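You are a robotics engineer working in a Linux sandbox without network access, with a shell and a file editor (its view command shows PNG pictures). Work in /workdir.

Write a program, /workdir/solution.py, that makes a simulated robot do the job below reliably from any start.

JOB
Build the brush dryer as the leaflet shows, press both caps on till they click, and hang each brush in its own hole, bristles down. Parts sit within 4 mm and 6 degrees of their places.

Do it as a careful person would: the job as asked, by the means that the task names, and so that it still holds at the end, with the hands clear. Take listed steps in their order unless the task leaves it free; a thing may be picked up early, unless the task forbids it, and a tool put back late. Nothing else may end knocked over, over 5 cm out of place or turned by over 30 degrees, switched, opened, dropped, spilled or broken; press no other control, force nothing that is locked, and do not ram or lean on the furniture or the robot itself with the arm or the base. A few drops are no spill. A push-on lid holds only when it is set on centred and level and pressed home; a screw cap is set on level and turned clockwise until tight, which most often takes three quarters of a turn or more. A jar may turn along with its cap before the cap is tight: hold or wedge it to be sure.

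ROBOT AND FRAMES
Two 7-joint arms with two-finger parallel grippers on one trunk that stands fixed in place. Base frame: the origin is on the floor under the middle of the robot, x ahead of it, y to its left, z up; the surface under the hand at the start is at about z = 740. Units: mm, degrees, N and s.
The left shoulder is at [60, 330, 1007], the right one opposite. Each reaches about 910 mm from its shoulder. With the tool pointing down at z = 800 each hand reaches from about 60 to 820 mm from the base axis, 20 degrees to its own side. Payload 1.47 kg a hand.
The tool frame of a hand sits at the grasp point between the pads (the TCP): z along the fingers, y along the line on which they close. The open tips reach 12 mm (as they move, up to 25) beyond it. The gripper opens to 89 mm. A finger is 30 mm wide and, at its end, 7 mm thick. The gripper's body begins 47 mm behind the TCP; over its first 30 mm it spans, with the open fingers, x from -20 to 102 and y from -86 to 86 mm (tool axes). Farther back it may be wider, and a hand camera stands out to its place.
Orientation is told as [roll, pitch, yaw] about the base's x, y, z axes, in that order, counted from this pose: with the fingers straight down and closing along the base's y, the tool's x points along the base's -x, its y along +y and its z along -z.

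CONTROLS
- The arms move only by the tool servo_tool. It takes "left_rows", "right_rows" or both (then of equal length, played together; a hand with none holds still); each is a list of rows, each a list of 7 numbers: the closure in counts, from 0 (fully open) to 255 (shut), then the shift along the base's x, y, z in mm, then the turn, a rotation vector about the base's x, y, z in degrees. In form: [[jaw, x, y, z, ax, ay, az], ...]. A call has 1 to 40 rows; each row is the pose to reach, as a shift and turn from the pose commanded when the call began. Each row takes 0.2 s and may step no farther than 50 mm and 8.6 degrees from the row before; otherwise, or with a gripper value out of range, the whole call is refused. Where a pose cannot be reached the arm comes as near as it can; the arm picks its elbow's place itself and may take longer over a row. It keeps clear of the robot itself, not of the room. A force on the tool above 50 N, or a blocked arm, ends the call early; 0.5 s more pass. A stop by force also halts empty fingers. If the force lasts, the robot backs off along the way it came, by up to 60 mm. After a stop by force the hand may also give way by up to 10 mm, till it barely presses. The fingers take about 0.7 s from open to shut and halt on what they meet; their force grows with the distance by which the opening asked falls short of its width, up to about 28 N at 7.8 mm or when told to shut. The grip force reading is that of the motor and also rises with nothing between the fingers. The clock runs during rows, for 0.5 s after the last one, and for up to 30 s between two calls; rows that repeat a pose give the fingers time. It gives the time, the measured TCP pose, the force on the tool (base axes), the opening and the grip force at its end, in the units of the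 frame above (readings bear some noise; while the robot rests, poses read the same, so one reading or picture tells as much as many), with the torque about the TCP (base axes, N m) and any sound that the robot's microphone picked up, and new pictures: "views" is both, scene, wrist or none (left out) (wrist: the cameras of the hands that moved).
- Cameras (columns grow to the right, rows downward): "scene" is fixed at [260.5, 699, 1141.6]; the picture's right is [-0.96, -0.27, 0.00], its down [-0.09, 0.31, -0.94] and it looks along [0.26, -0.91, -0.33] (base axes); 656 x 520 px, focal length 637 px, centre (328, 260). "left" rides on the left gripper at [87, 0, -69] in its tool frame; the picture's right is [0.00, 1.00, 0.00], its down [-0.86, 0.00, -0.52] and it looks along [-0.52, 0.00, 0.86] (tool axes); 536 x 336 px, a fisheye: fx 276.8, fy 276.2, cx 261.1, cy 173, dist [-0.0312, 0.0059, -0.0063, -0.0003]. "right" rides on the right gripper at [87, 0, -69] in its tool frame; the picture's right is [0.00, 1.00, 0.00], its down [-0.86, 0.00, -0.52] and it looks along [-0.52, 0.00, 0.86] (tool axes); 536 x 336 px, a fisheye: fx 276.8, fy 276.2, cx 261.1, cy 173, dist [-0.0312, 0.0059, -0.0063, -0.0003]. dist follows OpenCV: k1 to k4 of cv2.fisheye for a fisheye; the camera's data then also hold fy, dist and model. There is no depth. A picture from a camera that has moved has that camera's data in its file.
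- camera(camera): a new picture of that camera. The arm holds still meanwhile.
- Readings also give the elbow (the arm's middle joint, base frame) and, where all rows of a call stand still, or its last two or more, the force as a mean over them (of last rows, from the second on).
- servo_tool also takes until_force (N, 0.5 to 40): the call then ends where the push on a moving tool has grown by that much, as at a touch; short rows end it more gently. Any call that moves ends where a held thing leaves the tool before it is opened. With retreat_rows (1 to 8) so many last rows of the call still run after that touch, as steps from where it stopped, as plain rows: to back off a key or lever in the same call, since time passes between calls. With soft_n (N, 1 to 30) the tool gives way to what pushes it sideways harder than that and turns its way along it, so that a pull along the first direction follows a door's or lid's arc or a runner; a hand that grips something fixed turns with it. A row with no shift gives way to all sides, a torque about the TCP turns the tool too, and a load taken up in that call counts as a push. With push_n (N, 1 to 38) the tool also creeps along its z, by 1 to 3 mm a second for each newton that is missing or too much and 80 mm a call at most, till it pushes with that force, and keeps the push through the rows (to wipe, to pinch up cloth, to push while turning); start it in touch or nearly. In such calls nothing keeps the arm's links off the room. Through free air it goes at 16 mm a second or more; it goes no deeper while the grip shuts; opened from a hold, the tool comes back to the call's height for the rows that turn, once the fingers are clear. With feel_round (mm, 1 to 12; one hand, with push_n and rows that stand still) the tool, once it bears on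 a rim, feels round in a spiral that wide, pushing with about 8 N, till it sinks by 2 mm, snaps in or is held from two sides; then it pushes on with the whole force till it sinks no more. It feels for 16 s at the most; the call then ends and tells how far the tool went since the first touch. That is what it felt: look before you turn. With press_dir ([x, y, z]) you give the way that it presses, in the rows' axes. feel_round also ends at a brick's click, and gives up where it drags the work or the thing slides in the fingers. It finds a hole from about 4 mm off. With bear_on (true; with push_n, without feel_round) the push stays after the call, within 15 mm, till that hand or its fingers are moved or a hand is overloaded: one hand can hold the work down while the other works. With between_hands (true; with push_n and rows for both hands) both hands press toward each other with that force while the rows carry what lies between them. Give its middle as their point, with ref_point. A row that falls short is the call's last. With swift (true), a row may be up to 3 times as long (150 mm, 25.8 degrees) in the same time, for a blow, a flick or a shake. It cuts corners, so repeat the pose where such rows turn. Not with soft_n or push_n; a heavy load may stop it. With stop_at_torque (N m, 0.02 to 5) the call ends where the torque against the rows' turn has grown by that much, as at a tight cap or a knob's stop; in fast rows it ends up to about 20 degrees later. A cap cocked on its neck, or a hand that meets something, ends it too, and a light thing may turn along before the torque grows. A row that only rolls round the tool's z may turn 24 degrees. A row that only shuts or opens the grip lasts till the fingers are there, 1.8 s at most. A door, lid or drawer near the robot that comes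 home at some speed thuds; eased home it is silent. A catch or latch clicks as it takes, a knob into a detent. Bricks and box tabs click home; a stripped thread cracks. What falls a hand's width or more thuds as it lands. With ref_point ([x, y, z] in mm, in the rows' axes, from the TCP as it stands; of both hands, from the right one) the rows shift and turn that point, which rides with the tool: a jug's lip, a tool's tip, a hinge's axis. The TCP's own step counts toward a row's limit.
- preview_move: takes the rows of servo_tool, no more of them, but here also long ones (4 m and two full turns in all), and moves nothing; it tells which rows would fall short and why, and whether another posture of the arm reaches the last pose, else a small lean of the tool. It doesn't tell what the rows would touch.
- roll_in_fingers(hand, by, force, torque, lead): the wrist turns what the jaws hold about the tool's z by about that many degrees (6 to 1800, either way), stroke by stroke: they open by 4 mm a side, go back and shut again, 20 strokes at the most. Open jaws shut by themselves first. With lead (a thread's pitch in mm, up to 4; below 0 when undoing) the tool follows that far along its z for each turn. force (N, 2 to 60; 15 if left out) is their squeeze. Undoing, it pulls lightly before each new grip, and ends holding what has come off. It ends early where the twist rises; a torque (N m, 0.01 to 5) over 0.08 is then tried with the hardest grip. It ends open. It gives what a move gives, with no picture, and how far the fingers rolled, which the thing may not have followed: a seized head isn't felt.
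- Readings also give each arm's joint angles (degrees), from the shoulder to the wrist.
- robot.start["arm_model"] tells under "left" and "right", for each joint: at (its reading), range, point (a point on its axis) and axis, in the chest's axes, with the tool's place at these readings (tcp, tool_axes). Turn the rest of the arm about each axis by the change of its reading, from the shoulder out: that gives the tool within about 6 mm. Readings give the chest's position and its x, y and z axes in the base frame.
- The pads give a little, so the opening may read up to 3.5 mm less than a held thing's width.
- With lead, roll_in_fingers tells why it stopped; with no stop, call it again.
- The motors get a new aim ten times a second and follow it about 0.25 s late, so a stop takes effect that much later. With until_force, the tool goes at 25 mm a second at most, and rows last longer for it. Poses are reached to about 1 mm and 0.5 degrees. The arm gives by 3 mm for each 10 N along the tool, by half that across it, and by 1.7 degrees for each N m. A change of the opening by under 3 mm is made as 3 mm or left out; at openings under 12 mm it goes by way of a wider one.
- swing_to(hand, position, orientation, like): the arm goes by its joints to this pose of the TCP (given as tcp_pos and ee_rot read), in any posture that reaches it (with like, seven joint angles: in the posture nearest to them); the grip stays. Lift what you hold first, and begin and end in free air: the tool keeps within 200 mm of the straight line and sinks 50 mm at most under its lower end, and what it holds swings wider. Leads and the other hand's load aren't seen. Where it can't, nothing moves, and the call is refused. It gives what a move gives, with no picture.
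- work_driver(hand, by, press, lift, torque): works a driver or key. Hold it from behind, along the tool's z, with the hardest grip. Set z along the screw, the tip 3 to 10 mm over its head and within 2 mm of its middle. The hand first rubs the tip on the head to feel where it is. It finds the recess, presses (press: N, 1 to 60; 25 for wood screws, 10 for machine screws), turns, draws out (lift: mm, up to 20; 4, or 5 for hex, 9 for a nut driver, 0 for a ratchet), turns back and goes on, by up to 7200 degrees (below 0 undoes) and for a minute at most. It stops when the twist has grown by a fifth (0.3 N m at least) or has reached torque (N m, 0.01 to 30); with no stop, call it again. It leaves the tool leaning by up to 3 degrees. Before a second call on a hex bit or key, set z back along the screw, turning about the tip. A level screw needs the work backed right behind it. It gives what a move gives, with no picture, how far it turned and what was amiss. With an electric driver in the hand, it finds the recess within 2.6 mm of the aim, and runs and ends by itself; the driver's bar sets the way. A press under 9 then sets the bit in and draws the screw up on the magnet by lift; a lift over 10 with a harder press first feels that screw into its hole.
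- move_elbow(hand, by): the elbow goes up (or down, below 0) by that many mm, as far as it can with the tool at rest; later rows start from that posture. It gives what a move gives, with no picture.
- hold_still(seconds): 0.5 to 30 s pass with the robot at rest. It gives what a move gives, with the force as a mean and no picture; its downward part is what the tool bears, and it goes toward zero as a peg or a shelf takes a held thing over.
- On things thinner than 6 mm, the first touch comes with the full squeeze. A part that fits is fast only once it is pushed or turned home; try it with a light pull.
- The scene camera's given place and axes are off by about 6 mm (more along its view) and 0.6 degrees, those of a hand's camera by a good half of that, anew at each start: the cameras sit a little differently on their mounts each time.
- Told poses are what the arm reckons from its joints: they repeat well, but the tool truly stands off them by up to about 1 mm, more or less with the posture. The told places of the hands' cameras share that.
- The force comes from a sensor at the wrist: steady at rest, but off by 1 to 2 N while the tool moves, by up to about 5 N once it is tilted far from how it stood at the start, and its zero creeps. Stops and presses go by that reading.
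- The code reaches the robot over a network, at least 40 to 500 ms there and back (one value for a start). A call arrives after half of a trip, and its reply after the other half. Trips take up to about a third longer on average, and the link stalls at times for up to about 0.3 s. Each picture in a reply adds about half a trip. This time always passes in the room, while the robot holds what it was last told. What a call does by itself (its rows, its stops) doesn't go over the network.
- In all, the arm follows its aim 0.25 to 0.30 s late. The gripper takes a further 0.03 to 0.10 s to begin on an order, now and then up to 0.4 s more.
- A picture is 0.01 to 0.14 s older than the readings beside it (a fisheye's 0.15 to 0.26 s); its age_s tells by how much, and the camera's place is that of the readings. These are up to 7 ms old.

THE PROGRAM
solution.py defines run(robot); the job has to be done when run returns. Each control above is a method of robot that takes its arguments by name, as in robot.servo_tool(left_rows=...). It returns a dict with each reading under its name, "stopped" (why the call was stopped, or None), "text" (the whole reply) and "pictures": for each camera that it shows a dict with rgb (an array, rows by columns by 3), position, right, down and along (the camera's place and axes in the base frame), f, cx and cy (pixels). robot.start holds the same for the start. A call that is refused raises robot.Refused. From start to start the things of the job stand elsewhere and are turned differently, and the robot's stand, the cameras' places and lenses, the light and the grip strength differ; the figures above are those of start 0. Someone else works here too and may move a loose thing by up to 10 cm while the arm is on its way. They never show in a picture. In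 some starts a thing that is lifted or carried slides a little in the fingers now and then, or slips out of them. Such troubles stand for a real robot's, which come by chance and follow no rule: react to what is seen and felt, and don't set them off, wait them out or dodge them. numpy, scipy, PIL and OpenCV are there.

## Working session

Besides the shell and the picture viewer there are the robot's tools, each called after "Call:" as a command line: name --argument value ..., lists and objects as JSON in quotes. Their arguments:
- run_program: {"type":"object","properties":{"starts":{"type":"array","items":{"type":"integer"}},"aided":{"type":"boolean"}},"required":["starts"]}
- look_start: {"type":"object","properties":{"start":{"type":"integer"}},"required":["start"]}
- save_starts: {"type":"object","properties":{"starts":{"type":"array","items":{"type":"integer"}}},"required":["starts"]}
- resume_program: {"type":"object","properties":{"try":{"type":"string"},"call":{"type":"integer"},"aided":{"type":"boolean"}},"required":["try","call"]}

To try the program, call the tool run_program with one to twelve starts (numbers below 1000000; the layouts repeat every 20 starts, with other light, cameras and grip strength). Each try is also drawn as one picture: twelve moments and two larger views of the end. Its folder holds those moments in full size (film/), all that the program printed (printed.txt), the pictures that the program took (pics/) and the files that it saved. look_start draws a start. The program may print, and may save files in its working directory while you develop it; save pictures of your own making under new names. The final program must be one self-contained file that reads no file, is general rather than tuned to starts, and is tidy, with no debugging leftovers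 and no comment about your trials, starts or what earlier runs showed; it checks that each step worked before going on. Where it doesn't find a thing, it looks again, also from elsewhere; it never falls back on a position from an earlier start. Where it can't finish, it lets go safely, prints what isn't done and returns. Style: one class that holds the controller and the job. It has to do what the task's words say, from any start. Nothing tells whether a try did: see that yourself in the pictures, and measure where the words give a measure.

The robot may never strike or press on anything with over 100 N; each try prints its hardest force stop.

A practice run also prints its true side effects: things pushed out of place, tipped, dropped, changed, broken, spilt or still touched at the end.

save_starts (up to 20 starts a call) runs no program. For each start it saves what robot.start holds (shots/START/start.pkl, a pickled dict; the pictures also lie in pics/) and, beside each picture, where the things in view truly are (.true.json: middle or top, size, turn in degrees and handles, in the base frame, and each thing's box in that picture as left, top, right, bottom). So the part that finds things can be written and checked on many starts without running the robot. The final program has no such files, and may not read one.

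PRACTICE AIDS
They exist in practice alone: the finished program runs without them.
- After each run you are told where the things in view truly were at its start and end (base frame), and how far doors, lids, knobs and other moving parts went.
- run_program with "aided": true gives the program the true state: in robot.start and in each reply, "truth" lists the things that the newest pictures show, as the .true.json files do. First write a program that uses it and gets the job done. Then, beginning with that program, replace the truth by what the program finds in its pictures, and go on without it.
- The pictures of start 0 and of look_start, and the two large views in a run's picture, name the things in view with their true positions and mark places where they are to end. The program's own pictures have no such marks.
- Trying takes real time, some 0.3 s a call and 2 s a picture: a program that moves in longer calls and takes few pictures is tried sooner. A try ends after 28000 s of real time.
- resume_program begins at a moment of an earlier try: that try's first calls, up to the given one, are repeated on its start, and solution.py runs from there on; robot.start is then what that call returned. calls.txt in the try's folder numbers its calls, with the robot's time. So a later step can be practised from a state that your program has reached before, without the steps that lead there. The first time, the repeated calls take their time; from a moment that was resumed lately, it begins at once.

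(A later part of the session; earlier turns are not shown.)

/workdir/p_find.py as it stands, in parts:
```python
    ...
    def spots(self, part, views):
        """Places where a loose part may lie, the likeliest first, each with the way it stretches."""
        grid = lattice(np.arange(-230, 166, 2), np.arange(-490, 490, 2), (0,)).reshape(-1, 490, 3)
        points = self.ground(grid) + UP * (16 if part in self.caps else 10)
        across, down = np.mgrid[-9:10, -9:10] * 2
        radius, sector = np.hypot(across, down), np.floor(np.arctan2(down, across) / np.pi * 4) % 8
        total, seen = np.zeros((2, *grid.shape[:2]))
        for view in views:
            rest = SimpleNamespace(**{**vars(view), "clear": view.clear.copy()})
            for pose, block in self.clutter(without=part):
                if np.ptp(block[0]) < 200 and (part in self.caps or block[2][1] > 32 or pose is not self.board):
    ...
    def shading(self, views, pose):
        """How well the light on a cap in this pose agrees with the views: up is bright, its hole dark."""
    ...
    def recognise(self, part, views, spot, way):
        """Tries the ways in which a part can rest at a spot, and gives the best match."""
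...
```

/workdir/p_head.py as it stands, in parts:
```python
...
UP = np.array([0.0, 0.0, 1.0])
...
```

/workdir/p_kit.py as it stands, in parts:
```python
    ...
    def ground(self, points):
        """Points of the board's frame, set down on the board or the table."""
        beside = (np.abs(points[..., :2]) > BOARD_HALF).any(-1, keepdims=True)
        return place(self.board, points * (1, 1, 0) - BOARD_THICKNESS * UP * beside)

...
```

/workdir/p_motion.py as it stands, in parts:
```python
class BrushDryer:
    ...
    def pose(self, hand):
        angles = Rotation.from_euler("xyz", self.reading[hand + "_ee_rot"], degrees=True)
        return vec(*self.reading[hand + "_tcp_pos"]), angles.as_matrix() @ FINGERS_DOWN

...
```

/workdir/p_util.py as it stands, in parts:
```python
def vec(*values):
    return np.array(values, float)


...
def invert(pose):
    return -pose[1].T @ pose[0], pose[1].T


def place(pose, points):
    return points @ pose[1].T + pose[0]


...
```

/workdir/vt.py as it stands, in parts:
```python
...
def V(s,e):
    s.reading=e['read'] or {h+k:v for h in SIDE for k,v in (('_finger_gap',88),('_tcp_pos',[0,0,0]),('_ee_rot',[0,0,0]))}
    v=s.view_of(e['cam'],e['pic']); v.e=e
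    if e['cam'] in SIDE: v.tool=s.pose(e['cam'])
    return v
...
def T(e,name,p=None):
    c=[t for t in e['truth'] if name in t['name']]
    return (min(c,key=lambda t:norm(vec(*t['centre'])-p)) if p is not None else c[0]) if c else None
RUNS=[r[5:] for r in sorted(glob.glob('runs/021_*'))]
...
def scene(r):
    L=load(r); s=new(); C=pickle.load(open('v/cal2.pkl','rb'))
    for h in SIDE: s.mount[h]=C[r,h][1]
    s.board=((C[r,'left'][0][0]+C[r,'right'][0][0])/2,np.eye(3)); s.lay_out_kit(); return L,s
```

```bash
cd /workdir && cat e3.py
```

```text
exec_marker=None
class Exp(Dev):
    def inhand(s,h,name,tag):
        r=s.pic(h,tag); m,Rm=s.pose(h); t=s.near(r,name,m)
        if t is None: s.say(tag,'not seen'); return None
        return (vec(*t['centre'])-m)@Rm,t
    def cmp(s,tag,a,b):
        if a is None or b is None: return vec(0,0,0)
        d=b[0]-a[0]
        if np.abs(d).max()>1.7: s.say('SLID',tag,d.round(0),'tilt',b[1]['tilt']); return d
        return 0*d
    def peck(s,h,q,depth,tag,rim):
        for k,o in enumerate([(0,0),(1,0),(-1,0),(0,1),(0,-1),(1,1),(-1,-1),(1,-1),(-1,1)]):
            s.move(h,q+vec(*o,0)*1.2,step=5); s.shift(h,-UP*depth,step=2.5,until_force=8)
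            if s.pose(h)[0][2]<rim: break
            s.shift(h,UP*(q[2]-s.goal[h][0][2]))
        s.show(h,tag+' in')
        if k: s.say(tag,'pecks',k)
    def guard(s,h,name,f,*a):
        s.t0=s.reading['time']
        try: f(h,*a)
        except s.Trouble as e:
            s.say('TROUBLE',name,round(s.reading['time']-s.t0,1),str(e)[30:110],'gap',s.gap(h),'at',(s.pose(h)[0]-[s.bx,s.by,0]).round())
            s.call('hold_still',seconds=2); r=s.pic('scene','dropped'); s.say([((vec(*t['centre'])-[s.bx,s.by,0]).round(),t['yaw'],t['tilt']) for t in r['truth'] if name in t['name']])
            s.move(h,gap=60); s.shift(h,UP*(1020-s.goal[h][0][2])); s.park(h)
            for dy in (0,200):
                s.travel(h,vec(s.bx-40,s.by+dy*SIDE[h],1000),aim(0,20),gap=88); s.pic(h,'dropped')
            s.park(h); return False
        return True
    def check(s,t,p,tag):
        if np.abs(vec(*t['centre'])[:2]-p[:2]).max()>2.5: s.say('MOVED',tag,(vec(*t['centre'])-p).round(),t['yaw'],t['tilt']); raise s.Trouble(' '*30+'moved')
    def post(s,h,sg):
        bx,by,fx,D=s.bx,s.by,s.bx+55,aim(0)
        p=vec(bx-104,by+85*sg,822)
        s.travel(h,vec(fx,by+118*sg,920),D,gap=60); s.move(h,vec(fx,by+118*sg,860)); r=s.pic(h,'socket look'); s.shift(h,UP*40)
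        s.check(s.near(r,'foot',p),vec(fx,by,761),'foot')
        s.move(h,p+UP*78); r=s.pic(h,'post look'); s.check(s.near(r,'square post',p),p,'post')
        s.move(h,p,step=20,gap=40); s.move(h,gap=0,hold=3); a=s.inhand(h,'square post','post gripped'); s.t0=s.reading['time']
        s.shift(h,UP*38,step=15)
        q=vec(fx,by+118*sg,860); s.move(h,q); d=s.cmp('post',a,s.inhand(h,'square post','post above'))
        s.peck(h,q-D@d,42,'post',840)
        s.move(h,gap=36,hold=2); s.shift(h,UP*80); s.pic(h,'post set'); s.park(h)
    def rail(s,h):
        bx,by,fx=s.bx,s.by,s.bx+55; R=aim(-90*SIDE[h]); p=vec(bx-38,by,778)
        s.travel(h,vec(bx-20,by,960),aim(0,25),gap=60); s.pic(h,'pins look')
        s.travel(h,p+UP*150,R); s.pic(h,'rail high'); s.move(h,p+UP*70); r=s.pic(h,'rail look'); s.check(s.near(r,'brush rail',p),p,'rail')
        s.move(h,p,step=20,gap=46); s.move(h,gap=0,hold=3); a=s.inhand(h,'brush rail','rail gripped'); s.t0=s.reading['time']
        s.shift(h,UP*120,step=25); q=vec(fx,by,893); s.move(h,q); d=s.cmp('rail',a,s.inhand(h,'brush rail','rail above'))
        s.peck(h,q-R@d,45,'rail',866)
        s.move(h,gap=46,hold=2); s.shift(h,UP*80); s.pic(h,'rail set'); s.park(h)
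    def cap(s,h,sg,c):
        D=aim(0); pin=vec(s.bx+55,s.by+118*sg,0)
        s.travel(h,pin+UP*930,D,gap=60); s.pic(h,'pin look')
        s.travel(h,vec(c[0],c[1],930),D); r=s.pic(h,'cap high')
        for k in range(3):
            s.move(h,vec(c[0],c[1],830)); r=s.pic(h,'cap look')
            t=s.near(r,'post cap',c); d=vec(*t['centre'])-c; c=vec(*t['centre'])
            if norm(d)<2: break
            s.say('MOVED cap',d,t['tilt']); s.shift(h,UP*50)
        if t['tilt']>45:
            s.say('lying',t['yaw'])
            for az in (90,-90):
                s.travel(h,vec(c[0],c[1],850),aim(az)); s.pic(h,'lying look')
            s.travel(h,vec(c[0],c[1],850),D); s.move(h,c+vec(6,0,20),gap=34); s.move(h,gap=0,hold=3); s.pic(h,'lying gripped'); s.move(h,gap=34,hold=2)
            s.move(h,vec(c[0],c[1],950)); s.park(h); return
        s.move(h,c+UP*20.5,step=20,gap=34); s.move(h,gap=0,hold=3); a=s.inhand(h,'post cap','cap gripped'); s.t0=s.reading['time']
        if s.gap(h)<15: raise s.Trouble(' '*30+'missed cap')
        s.move(h,vec(c[0],c[1],815),step=25); s.move(h,pin+vec(-70,0,815)); s.move(h,pin+vec(-70,0,902)); q=pin+UP*902; s.move(h,q); d=s.cmp('cap',a,s.inhand(h,'post cap','cap above'))
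        s.peck(h,q-D@d,30,'cap',887+d[2])
        s.move(h,gap=30,hold=2); s.shift(h,UP*25); s.pic(h,'cap rests'); s.move(h,gap=0,hold=2)
        s.shift(h,-UP*25,step=2,until_force=4); s.show(h,'on cap')
        for f in (15,23,31,38):
            s.move(h,hold=7,push_n=f); s.show(h,'pushed')
            if 'snap' in s.reading['text']: s.dbg('snap at',f); break
        else: s.say('no snap')
        s.move(h,pin+UP*960,D); s.make_good(h); s.move(h,pin+UP*930,gap=60); s.pic(h,'cap set'); s.park(h)
    def brush(s,h,n):
        bx,by,fx,D=s.bx,s.by,s.bx+55,aim(0); h,y,z,hy,az=BR[n]; sg=SIDE[h]
        roll={'teal':-15,'yellow':15}.get(n,0); R=turn('x',roll)@aim(0,-1.5); g=vec(bx+11,by+y,z); p=g-16*R[:,2]
        s.travel(h,p-R[:,2]*200,R,gap=50); s.move(h,p-R[:,2]*100); r=s.pic(h,n+' look'); t=s.near(r,n,g)
        s.check(t,vec(bx+CX[n],by+y,z),n)
        s.move(h,p,step=20,gap=34); s.move(h,gap=0,hold=3); a=s.inhand(h,n,n+' gripped'); s.t0=s.reading['time']
        s.shift(h,-R[:,2]*40,step=15); s.move(h,vec(bx-35,by+sg*250,900),D); s.robot.tag=n+' carry'
        R=aim(az,88.5); hole=vec(fx,by+hy,852)
        s.travel(h,hole+vec(-80,0,130),R); s.cmp(n+' standoff',a,s.inhand(h,n,n+' standoff'))
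        q=hole+UP*130-16*R[:,2]; s.move(h,q); d=s.cmp(n,a,s.inhand(h,n,n+' above'))
        q=q-R@d
        for k in range(3):
            s.move(h,q); s.shift(h,-UP*95,step=3,until_force=3); s.show(h,n+' ins')
            if s.pose(h)[0][2]>905+abs(d[0]): s.say(n,'high',s.pose(h)[0]); s.cmp(n+' jam',a,s.inhand(h,n,n+' jam'))
            s.shift(h,UP*1.2,hold=1); s.pic(h,n+' seated')
            s.move(h,gap=s.gap(h)+7,hold=2); s.pic(h,n+' open')
            if n!='yellow' or not s.rattle(h): break
            s.move(h,gap=0,hold=3); s.shift(h,UP*80,step=10); s.say('RATTLE; lifted out ->',s.rattle(h),s.rattle(h))
        s.shift(h,-R[:,2]*40,step=10); s.pic(h,n+' set')
        s.shift(h,vec(-10,0,110)); s.robot.tag=n+' back'; s.park(h)
    def rattle(s,h):
        o=[]
        for k in range(2):
            s.call('hold_still',seconds=.6); r=s.pic(h,'watch'); o.append([(t['yaw'],t['tilt']) for t in r['truth'] if t['name'][:4] in('purp','red ','teal','yell') and t['centre'][2]>850])
        return o[0]!=o[1]
    def job(s):
        T=s.robot.start['truth']; bx,by,_=[t for t in T if 'board' in t['name']][0]['centre']; bx+=.4; s.bx,s.by=bx,by; D=aim(0); s.middle=vec(bx,by)
        for c in ('left','right','scene'): s.log.append(dict(tag='start',cam=c,pic=s.robot.start['pictures'][c],read={},truth=T))
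        for h in SIDE: s.park(h,False)
        for h,sg in SIDE.items():
            for dx,dy,z,az,tilt in ((-20,250,980,0,20),(-40,70,990,-90*sg,0),(-40,70,930,0,0),(-40,70,990,90*sg,0),(-40,0,980,0,25)):
                s.travel(h,vec(bx+dx,by+dy*sg,z),aim(az,tilt)); T=T+s.pic(h,'survey')['truth']
            s.park(h)
        caps=[]
        for t in T[::-1]:
            if 'cap' in t['name'] and all(norm(vec(*t['centre'])-c)>10 for c in caps): caps.append(vec(*t['centre']))
        caps=sorted(caps[:2],key=lambda c:-c[1])
        for h,sg in SIDE.items():
            if not s.guard(h,'square post',s.post,sg): return
        if not s.guard('left' if by>0 else 'right','brush rail',s.rail): return
        for (h,sg),c in zip(SIDE.items(),caps): s.guard(h,'post cap',s.cap,sg,c)
        for n in BR: s.guard(BR[n][0],n,s.brush,n)
        s.travel('left',vec(bx-90,by+60,1000),aim(0,45))
        if s.rattle('left'): s.say('RATTLE at end')
        s.park('left')
DELTA=20
CX=dict(pink=-18,black=-15,teal=-16,red=-13,purple=-14,yellow=-10)
```

```bash
cd /workdir && cat tools.py dry.py dry.sh v1.py; ls runs/021_start20; cat start0/pics/000_scene.json | head -c 1500
```

```text
import cv2, numpy as np, pickle, json
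def grid(ims, cols, scale=1.0):
    ims=[cv2.resize(i,None,fx=scale,fy=scale,interpolation=cv2.INTER_CUBIC if scale>1 else cv2.INTER_AREA) for i in ims]
    h=max(i.shape[0] for i in ims); w=max(i.shape[1] for i in ims)
    rows=(len(ims)+cols-1)//cols
    o=np.zeros((rows*h,cols*w,3),np.uint8)
    for k,i in enumerate(ims):
        o[k//cols*h:k//cols*h+i.shape[0],k%cols*w:k%cols*w+i.shape[1]]=i
    return o
def truth(s):
    d={}
    for c in ('left','right','scene'):
        for t in json.load(open(f'shots/{s}/pics/000_{c}.true.json'))['things']:
            d[(t['name'],tuple(t['centre']))]=t
    return list(d.values())
def load(run): return pickle.load(open(f'runs/{run}/log.pkl','rb'))
def bgr(e): return np.ascontiguousarray(e['pic']['rgb'][:,:,::-1])
from scipy.spatial.transform import Rotation as Rot
class Cam:
    def __init__(s,pic,corr=None):
        s.pic=pic; s.c=np.array(pic['position'],float)
        M=np.array([pic['right'],pic['down'],pic['along']],float).T
        u,_,vt=np.linalg.svd(M); s.R=u@vt
        if corr is not None:
            s.c=s.c+s.R@corr[:3]; s.R=s.R@Rot.from_rotvec(corr[3:],degrees=True).as_matrix()
        s.fish='dist' in pic
    def proj(s,P):
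        q=(np.asarray(P,float)-s.c)@s.R; p=s.pic
        if not s.fish: return np.stack([p['cx']+p['f']*q[...,0]/q[...,2],p['cy']+p['f']*q[...,1]/q[...,2]],-1)
        r=np.hypot(q[...,0],q[...,1])+1e-9; t=np.arctan2(r,q[...,2]); k=p['dist']; t2=t*t
        d=t*(1+t2*(k[0]+t2*(k[1]+t2*(k[2]+t2*k[3]))))/r
        return np.stack([p['cx']+p['f']*d*q[...,0],p['cy']+p['fy']*d*q[...,1]],-1)
    def ray(s,uv):
        uv=np.asarray(uv,float); p=s.pic
        a=(uv[...,0]-p['cx'])/p['f']; b=(uv[...,1]-p['cy'])/p.get('fy',p['f'])
        if not s.fish: v=np.stack([a,b,np.ones_like(a)],-1); v/=np.linalg.norm(v,axis=-1,keepdims=True); return v@s.R.T
        d=np.hypot(a,b)+1e-12; t=d.copy(); k=p['dist']
        for _ in range(12):
            t2=t*t; t=d/(1+t2*(k[0]+t2*(k[1]+t2*(k[2]+t2*k[3]))))
        return np.stack([np.sin(t)*a/d,np.sin(t)*b/d,np.cos(t)],-1)@s.R.T
    def hit(s,uv,z):
        v=s.ray(uv); return s.c+v*((z-s.c[2])/v[...,2])[...,None]
def plane(cam,o,eu,ev,ur,vr,k=4,ticks=10):
    u=np.arange(ur[0],ur[1],1/k); v=np.arange(vr[0],vr[1],1/k)
    P=np.array(o,float)+u[None,:,None]*np.array(eu,float)+v[:,None,None]*np.array(ev,float)
    m=cam.proj(P).astype(np.float32)
    im=cv2.remap(np.ascontiguousarray(cam.pic['rgb'][:,:,::-1]),m[...,0],m[...,1],cv2.INTER_CUBIC)
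    if ticks:
        o2=im.copy()
        for a in np.arange(np.ceil(ur[0]/ticks)*ticks,ur[1],ticks):
            x=int(round((a-ur[0])*k)); cv2.line(o2,(x,0),(x,im.shape[0]),(0,255,255),1); cv2.putText(im,str(int(a)),(x+1,10),0,.35,(0,0,255),1)
        for a in np.arange(np.ceil(vr[0]/ticks)*ticks,vr[1],ticks):
            y=int(round((a-vr[0])*k)); cv2.line(o2,(0,y),(im.shape[1],y),(0,255,255),1); cv2.putText(im,str(int(a)),(1,y-1),0,.35,(0,0,255),1)
        im=cv2.addWeighted(im,.75,o2,.25,0)
    return im
import pickle,sys,os,numpy as np
from tools import truth
src=open('solution.py').read(); exec(src)
class Fake:
    class Refused(Exception): pass
    def __init__(f,st):
        f.start=pickle.load(open(f'shots/{st}/start.pkl','rb')); f.T=truth(st); f.start['truth']=f.T
        f.k=BrushDryer.__new__(BrushDryer); f.k.robot=f
        f.q={h:vec(*f.start[h+'_joint angles']) for h in SIDE}; f.tr=[]; f.tag='start'; f.bad=[]
    def rep(f):
        r=dict(stopped=None,text='snap',time=0,truth=f.T,pictures={c:None for c in('left','right','scene')})
        for h in SIDE:
            p,A,P,D=f.k.forward(h,f.q[h]); r[h+'_tcp_pos']=p.tolist(); r[h+'_ee_rot']=roll_pitch_yaw(A); r[h+'_joint angles']=f.q[h].tolist(); r[h+'_finger_gap']=18
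        return r
    def note(f,h,dq):
        p,A,P,D=f.k.forward(h,f.q[h]); f.tr.append((h,f.tag,f.q[h].copy(),P[3],p,A,dq))
    def servo_tool(f,left_rows=None,right_rows=None,**k):
        h='left' if left_rows else 'right'; p0,A0,_,_=f.k.forward(h,f.q[h]); lim=np.array(f.start['arm_model'][h]['range'])
        for row in left_rows or right_rows:
            p=p0+row[1:4]; w=vec(*row[4:]); A=turn(w,norm(w))@A0; q=f.q[h]; q0=q.copy()
            for _ in range(8):
                r,ra,P,D=f.k.forward(h,q); e=np.r_[p-r,300*np.radians(turn_vector(A@ra.T))]
                if norm(e)<.02: break
                J=np.vstack([np.cross(D,r-P).T,300*D.T]); d=np.degrees(J.T@np.linalg.solve(J@J.T+10*np.eye(6),e)); q=np.clip(q+d*min(1,8/np.abs(d).max()),lim[:,0],lim[:,1])
            f.q[h]=q; f.note(h,np.abs(q-q0).max())
        return f.rep()
    def swing_to(f,hand,position,orientation,like):
        h=hand; q=vec(*like); p=vec(*position); A=Rotation.from_euler('xyz',orientation,degrees=True).as_matrix()@FINGERS_DOWN; lim=np.array(f.start['arm_model'][h]['range'])
        for _ in range(20):
            r,ra,P,D=f.k.forward(h,q); e=np.r_[p-r,300*np.radians(turn_vector(A@ra.T))]
            if norm(e)<.02: break
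            J=np.vstack([np.cross(D,r-P).T,300*D.T]); d=np.degrees(J.T@np.linalg.solve(J@J.T+10*np.eye(6),e)); q=np.clip(q+d*min(1,8/np.abs(d).max()),lim[:,0],lim[:,1])
        q0=f.q[h]
        for t in np.linspace(0,1,6)[1:]: f.q[h]=q0+(q-q0)*t; f.note(h,0)
        return f.rep()
    def camera(f,camera): return f.rep()
    def hold_still(f,seconds): return f.rep()
class Dry(Exp):
    def say(s,*a):
        if 'TROUBLE' in str(a[0]) or 'Traceback' in str(a[0]): print('   ',s.robot.tag,*a)
    def pic(s,h,tag=''): s.robot.tag=tag; return s.robot.rep()
    def cmp(s,*a): return vec(0,0,0)
    def check(s,*a): pass
    def go(s): s.job()
if __name__=='__main__':
  os.makedirs('/tmp/dry',exist_ok=True)
  for st in map(int,sys.argv[1:]):
    f=Fake(st); e=Dry(f); e.go(); tr=f.tr
    R=[t for t in tr if t[0]=='right']; a=min(R,key=lambda t:t[3][1]); b=min(tr,key=lambda t:t[3][0]); c=max(tr,key=lambda t:t[6])
    lim=np.array(f.start['arm_model']['left']['range']); mg=lambda t:np.minimum(t[2]-lim[:,0],lim[:,1]-t[2]); d=min(tr,key=lambda t:mg(t).min())
    print(st,e.middle,f'elbow y {a[3][1]-e.by:.0f} ({a[1]}) x {b[3][0]:.0f} ({b[1]}) dq {c[6]:.0f} ({c[1]}) margin {mg(d).min():.0f} j{mg(d).argmin()+1} ({d[1]})')
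    HP=np.array([(x,y,z) for x in(-15,15) for y in(-25,25) for z in(25,0,-25)]+[(x,y,z) for x in(-38,0,38) for y in (-70,-35,0,35,70) for z in(-47,-77,-110)]+[(x,y,z) for x in(60,105) for y in(-20,20) for z in(-50,-90)]+[(x,y,z) for x in(-65,45) for y in(-45,0,45) for z in(-150,-200,-250)],float)
    BP=np.array([(x,0,16) for x in np.linspace(-112,55,8)])
    def clear(t):
        W=t[4]+(np.vstack([HP,BP]) if 'carry' in t[1] else HP)@t[5].T-[*e.middle,0]
        box=lambda lo,hi: norm(np.maximum(np.maximum(vec(*lo)-W,W-vec(*hi)),0)).min()
        return min(box((40,-132,0),(70,132,870)),box((43,-20,0),(67,100,952)),box((-140,-280,0),(140,280,785)))
    g=min([t for t in tr if 'carry' in t[1]],key=clear); k=min([t for t in tr if 'back' in t[1]],key=clear); print(f'     clear {clear(g):.0f} ({g[1]}) {clear(k):.0f} ({k[1]})')
    pickle.dump((e.middle,tr),open(f'/tmp/dry/{st}.pkl','wb'))
python dry.py 0 1 2 3 5 6 > /tmp/a.txt & python dry.py 7 8 13 15 17 18 >/tmp/b.txt; wait; cat /tmp/a.txt /tmp/b.txt
from vt import *
out={}
for r in RUNS:
    L=load(r); s=new(); b=vec(*T(L[0],'rail')['centre'])+(38,0,-17)
    P=s.M['board']+moved(s.M['foot'],upright(55))+moved(s.M['rail'],upright(-38,0,10))
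    for h in SIDE:
        t=time.time(); W=[V(s,e) for e in L if e['cam']==h and e['tag']=='survey']
        g=(b+vec(8,-7,0),turn('z',1.5))
        g,q0=s.fit(W,s.M['board'],g,(20,20,.1,.01,.01,5),reach=24)
        g,q=s.fit(W,P,g,(5,5,1)+(.01,.01,2),reach=6,calibrate=h)
        print(r[9:],h[0],g[0]-b,turn_vector(g[1])[2].round(2),s.mount[h],round(q0,2),round(q,2),round(time.time()-t,1))
        out[r,h]=g,s.mount[h].copy()
pickle.dump(out,open('v/cal2.pkl','wb'))
cv2.imwrite('v/a.png',grid([draw(s,w,P,g,2) for w in (W[0],W[1])],1))
calls.txt
film
film.png
full.txt
log.pkl
pics
printed.txt
solution.py
{"position": [260.5, 699.0, 1141.6], "right": [-0.9622, -0.2725, 0.0], "down": [-0.0891, 0.3147, -0.945], "along": [0.2575, -0.9092, -0.3271], "f": 636.6, "cx": 328.0, "cy": 260.0, "age_s": 0.108}
```

View /workdir/start0/pics/000_scene.png

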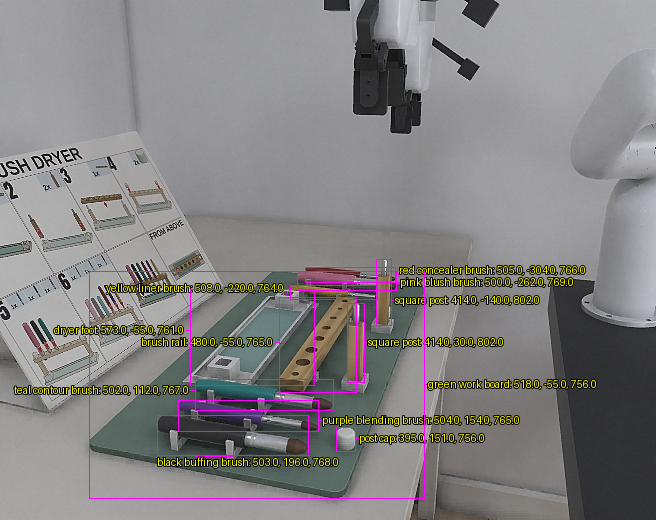

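```bash
cd /workdir && sed -i 's/np.arange(-230, 166, 2)/np.arange(-230, 150, 2)/; /self.dbg_m/d' p_find.py && cat > v9.py <<'E'
from vt import *
for r in RUNS:
    L,s=scene(r); cap=s.caps[0]
    idx=[i for i,e in enumerate(L) if e['tag']=='cap high']
    for i in idx:
        es=[]
        for e in L[i:]:
            if e['tag'] in('cap high','cap look','lying look'): es.append(e)
            else: break
        W=[V(s,e) for e in es]; t=T(es[-1],'cap',W[-1].tool[0]-UP*70); c=vec(*t['centre'])
        spot=s.ground(place(invert(s.board),c+vec(2,-2,0)))
        t0=time.time(); pose,q=s.recognise(cap,W,spot,None)
        null=s.ground(place(invert(s.board),c+vec(0,28,0))); q0=s.recognise(cap,W,null,None)[1]
        print(r[9:],len(W),(c-s.board[0]).round(),t['tilt'],t['yaw'],'err',place(pose,vec(0,0,8.5))-c,'z',pose[1][:,2],round(q,2),'shade',round(s.shading(W,pose),2),'null',round(q0,2),round(time.time()-t0,1))
E
python v9.py
```

```text
20 2 [-124.  205.    8.] 0 178.0 err [ 1.1  -0.9   0.45] z [0. 0. 1.] 0.74 shade 0.96 null 0.08 0.6
20 2 [ -98. -133.    8.] 0 -95.0 err [0.37 0.76 0.42] z [ 0. -0.  1.] 0.87 shade 0.96 null 0.4 0.6
21 2 [-179.  -67.    1.] 0 106.0 err [-0.54 -1.32 -0.6 ] z [0. 0. 1.] 0.77 shade 0.93 null 0.09 0.6
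21 2 [-186. -112.    1.] 0 150.0 err [ 0.76  0.05 -0.71] z [0. 0. 1.] 0.85 shade 0.95 null -0.05 0.5
23 2 [-19. 323.   1.] 0 -1.0 err [ 0.57  0.23 -0.52] z [ 0. -0.  1.] 0.72 shade 0.93 null 0.03 0.6
23 2 [ -40. -306.    1.] 0 -175.0 err [ 0.64 -0.94 -0.48] z [0. 0. 1.] 0.88 shade 0.96 null 0.34 0.6
24 2 [-164.   41.    1.] 0 -116.0 err [ 0.93 -1.44  0.06] z [ 0.91 -0.42 -0.  ] 0.6 shade 0.86 null 0.2 0.6
24 2 [-123.  -37.    8.] 0 93.0 err [-0.49  0.37  0.05] z [ 0. -0.  1.] 0.93 shade 0.94 null 0.15 0.6
26 2 [-38. 299.   1.] 0 -25.0 err [1.21 0.13 0.37] z [ 0.91 -0.42  0.  ] 0.73 shade 0.91 null 0.05 0.5
26 2 [-102. -324.    1.] 0 34.0 err [ 0.22  0.31 -0.63] z [-0.  0.  1.] 0.78 shade 0.95 null 0.03 0.5
27 2 [-156.   16.    1.] 0 108.0 err [0.01 0.64 0.52] z [ 0.06  1.   -0.  ] 0.72 shade 0.91 null 0.39 0.6
27 2 [-166.  -52.    1.] 0 129.0 err [ 0.88 -1.01  0.5 ] z [ 0.92 -0.39  0.  ] 0.66 shade 0.87 null 0.21 0.5
28 2 [ 20. 314.   1.] 0 -168.0 err [-0.01 -0.57 -0.68] z [-0. -0.  1.] 0.79 shade 0.92 null 0.05 0.5
28 2 [-163. -119.    1.] 0 41.0 err [-0.23 -0.91 -0.73] z [0. 0. 1.] 0.85 shade 0.97 null 0.21 0.5
29 4 [-158.  220.    1.] 90 -89.0 err [ 0.35 -0.34  0.48] z [-1.    0.05 -0.  ] 0.77 shade 0.94 null 0.17 1.0
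29 2 [-121. -142.    8.] 0 75.0 err [ 0.14 -0.3   0.44] z [0. 0. 1.] 0.89 shade 0.95 null 0.23 0.5
30 2 [-164.  139.    1.] 0 27.0 err [-0.77  0.65 -0.45] z [0. 0. 1.] 0.8 shade 0.95 null 0.1 0.5
30 2 [-158.   95.    1.] 0 -96.0 err [-1.54 -0.5  -0.45] z [ 0. -0.  1.] 0.67 shade 0.94 null 0.26 0.6
33 2 [-166.   75.    1.] 0 117.0 err [-0.31 -0.96 -0.41] z [0. 0. 1.] 0.82 shade 0.93 null 0.19 0.6
33 2 [-169.  -33.    1.] 0 92.0 err [-0.92  0.31 -0.37] z [0. 0. 1.] 0.91 shade 0.96 null 0.08 0.5
37 2 [-86. 120.   8.] 0 -86.0 err [ 0.15 -0.16  0.44] z [ 0. -0.  1.] 0.92 shade 0.95 null 0.26 0.5
37 2 [-169.  -85.    1.] 0 111.0 err [ 0.09  0.68 -0.51] z [-0.  0.  1.] 0.82 shade 0.95 null 0.09 0.5
38 2 [-133.  218.    8.] 0 120.0 err [-0.6  -0.14  0.26] z [ 0. -0.  1.] 0.84 shade 0.93 null 0.34 0.5
38 4 [-155. -202.    1.] 90 -90.0 err [-0.37 -0.35  0.26] z [-1.    0.01 -0.  ] 0.88 shade 0.94 null 0.22 1.0
```

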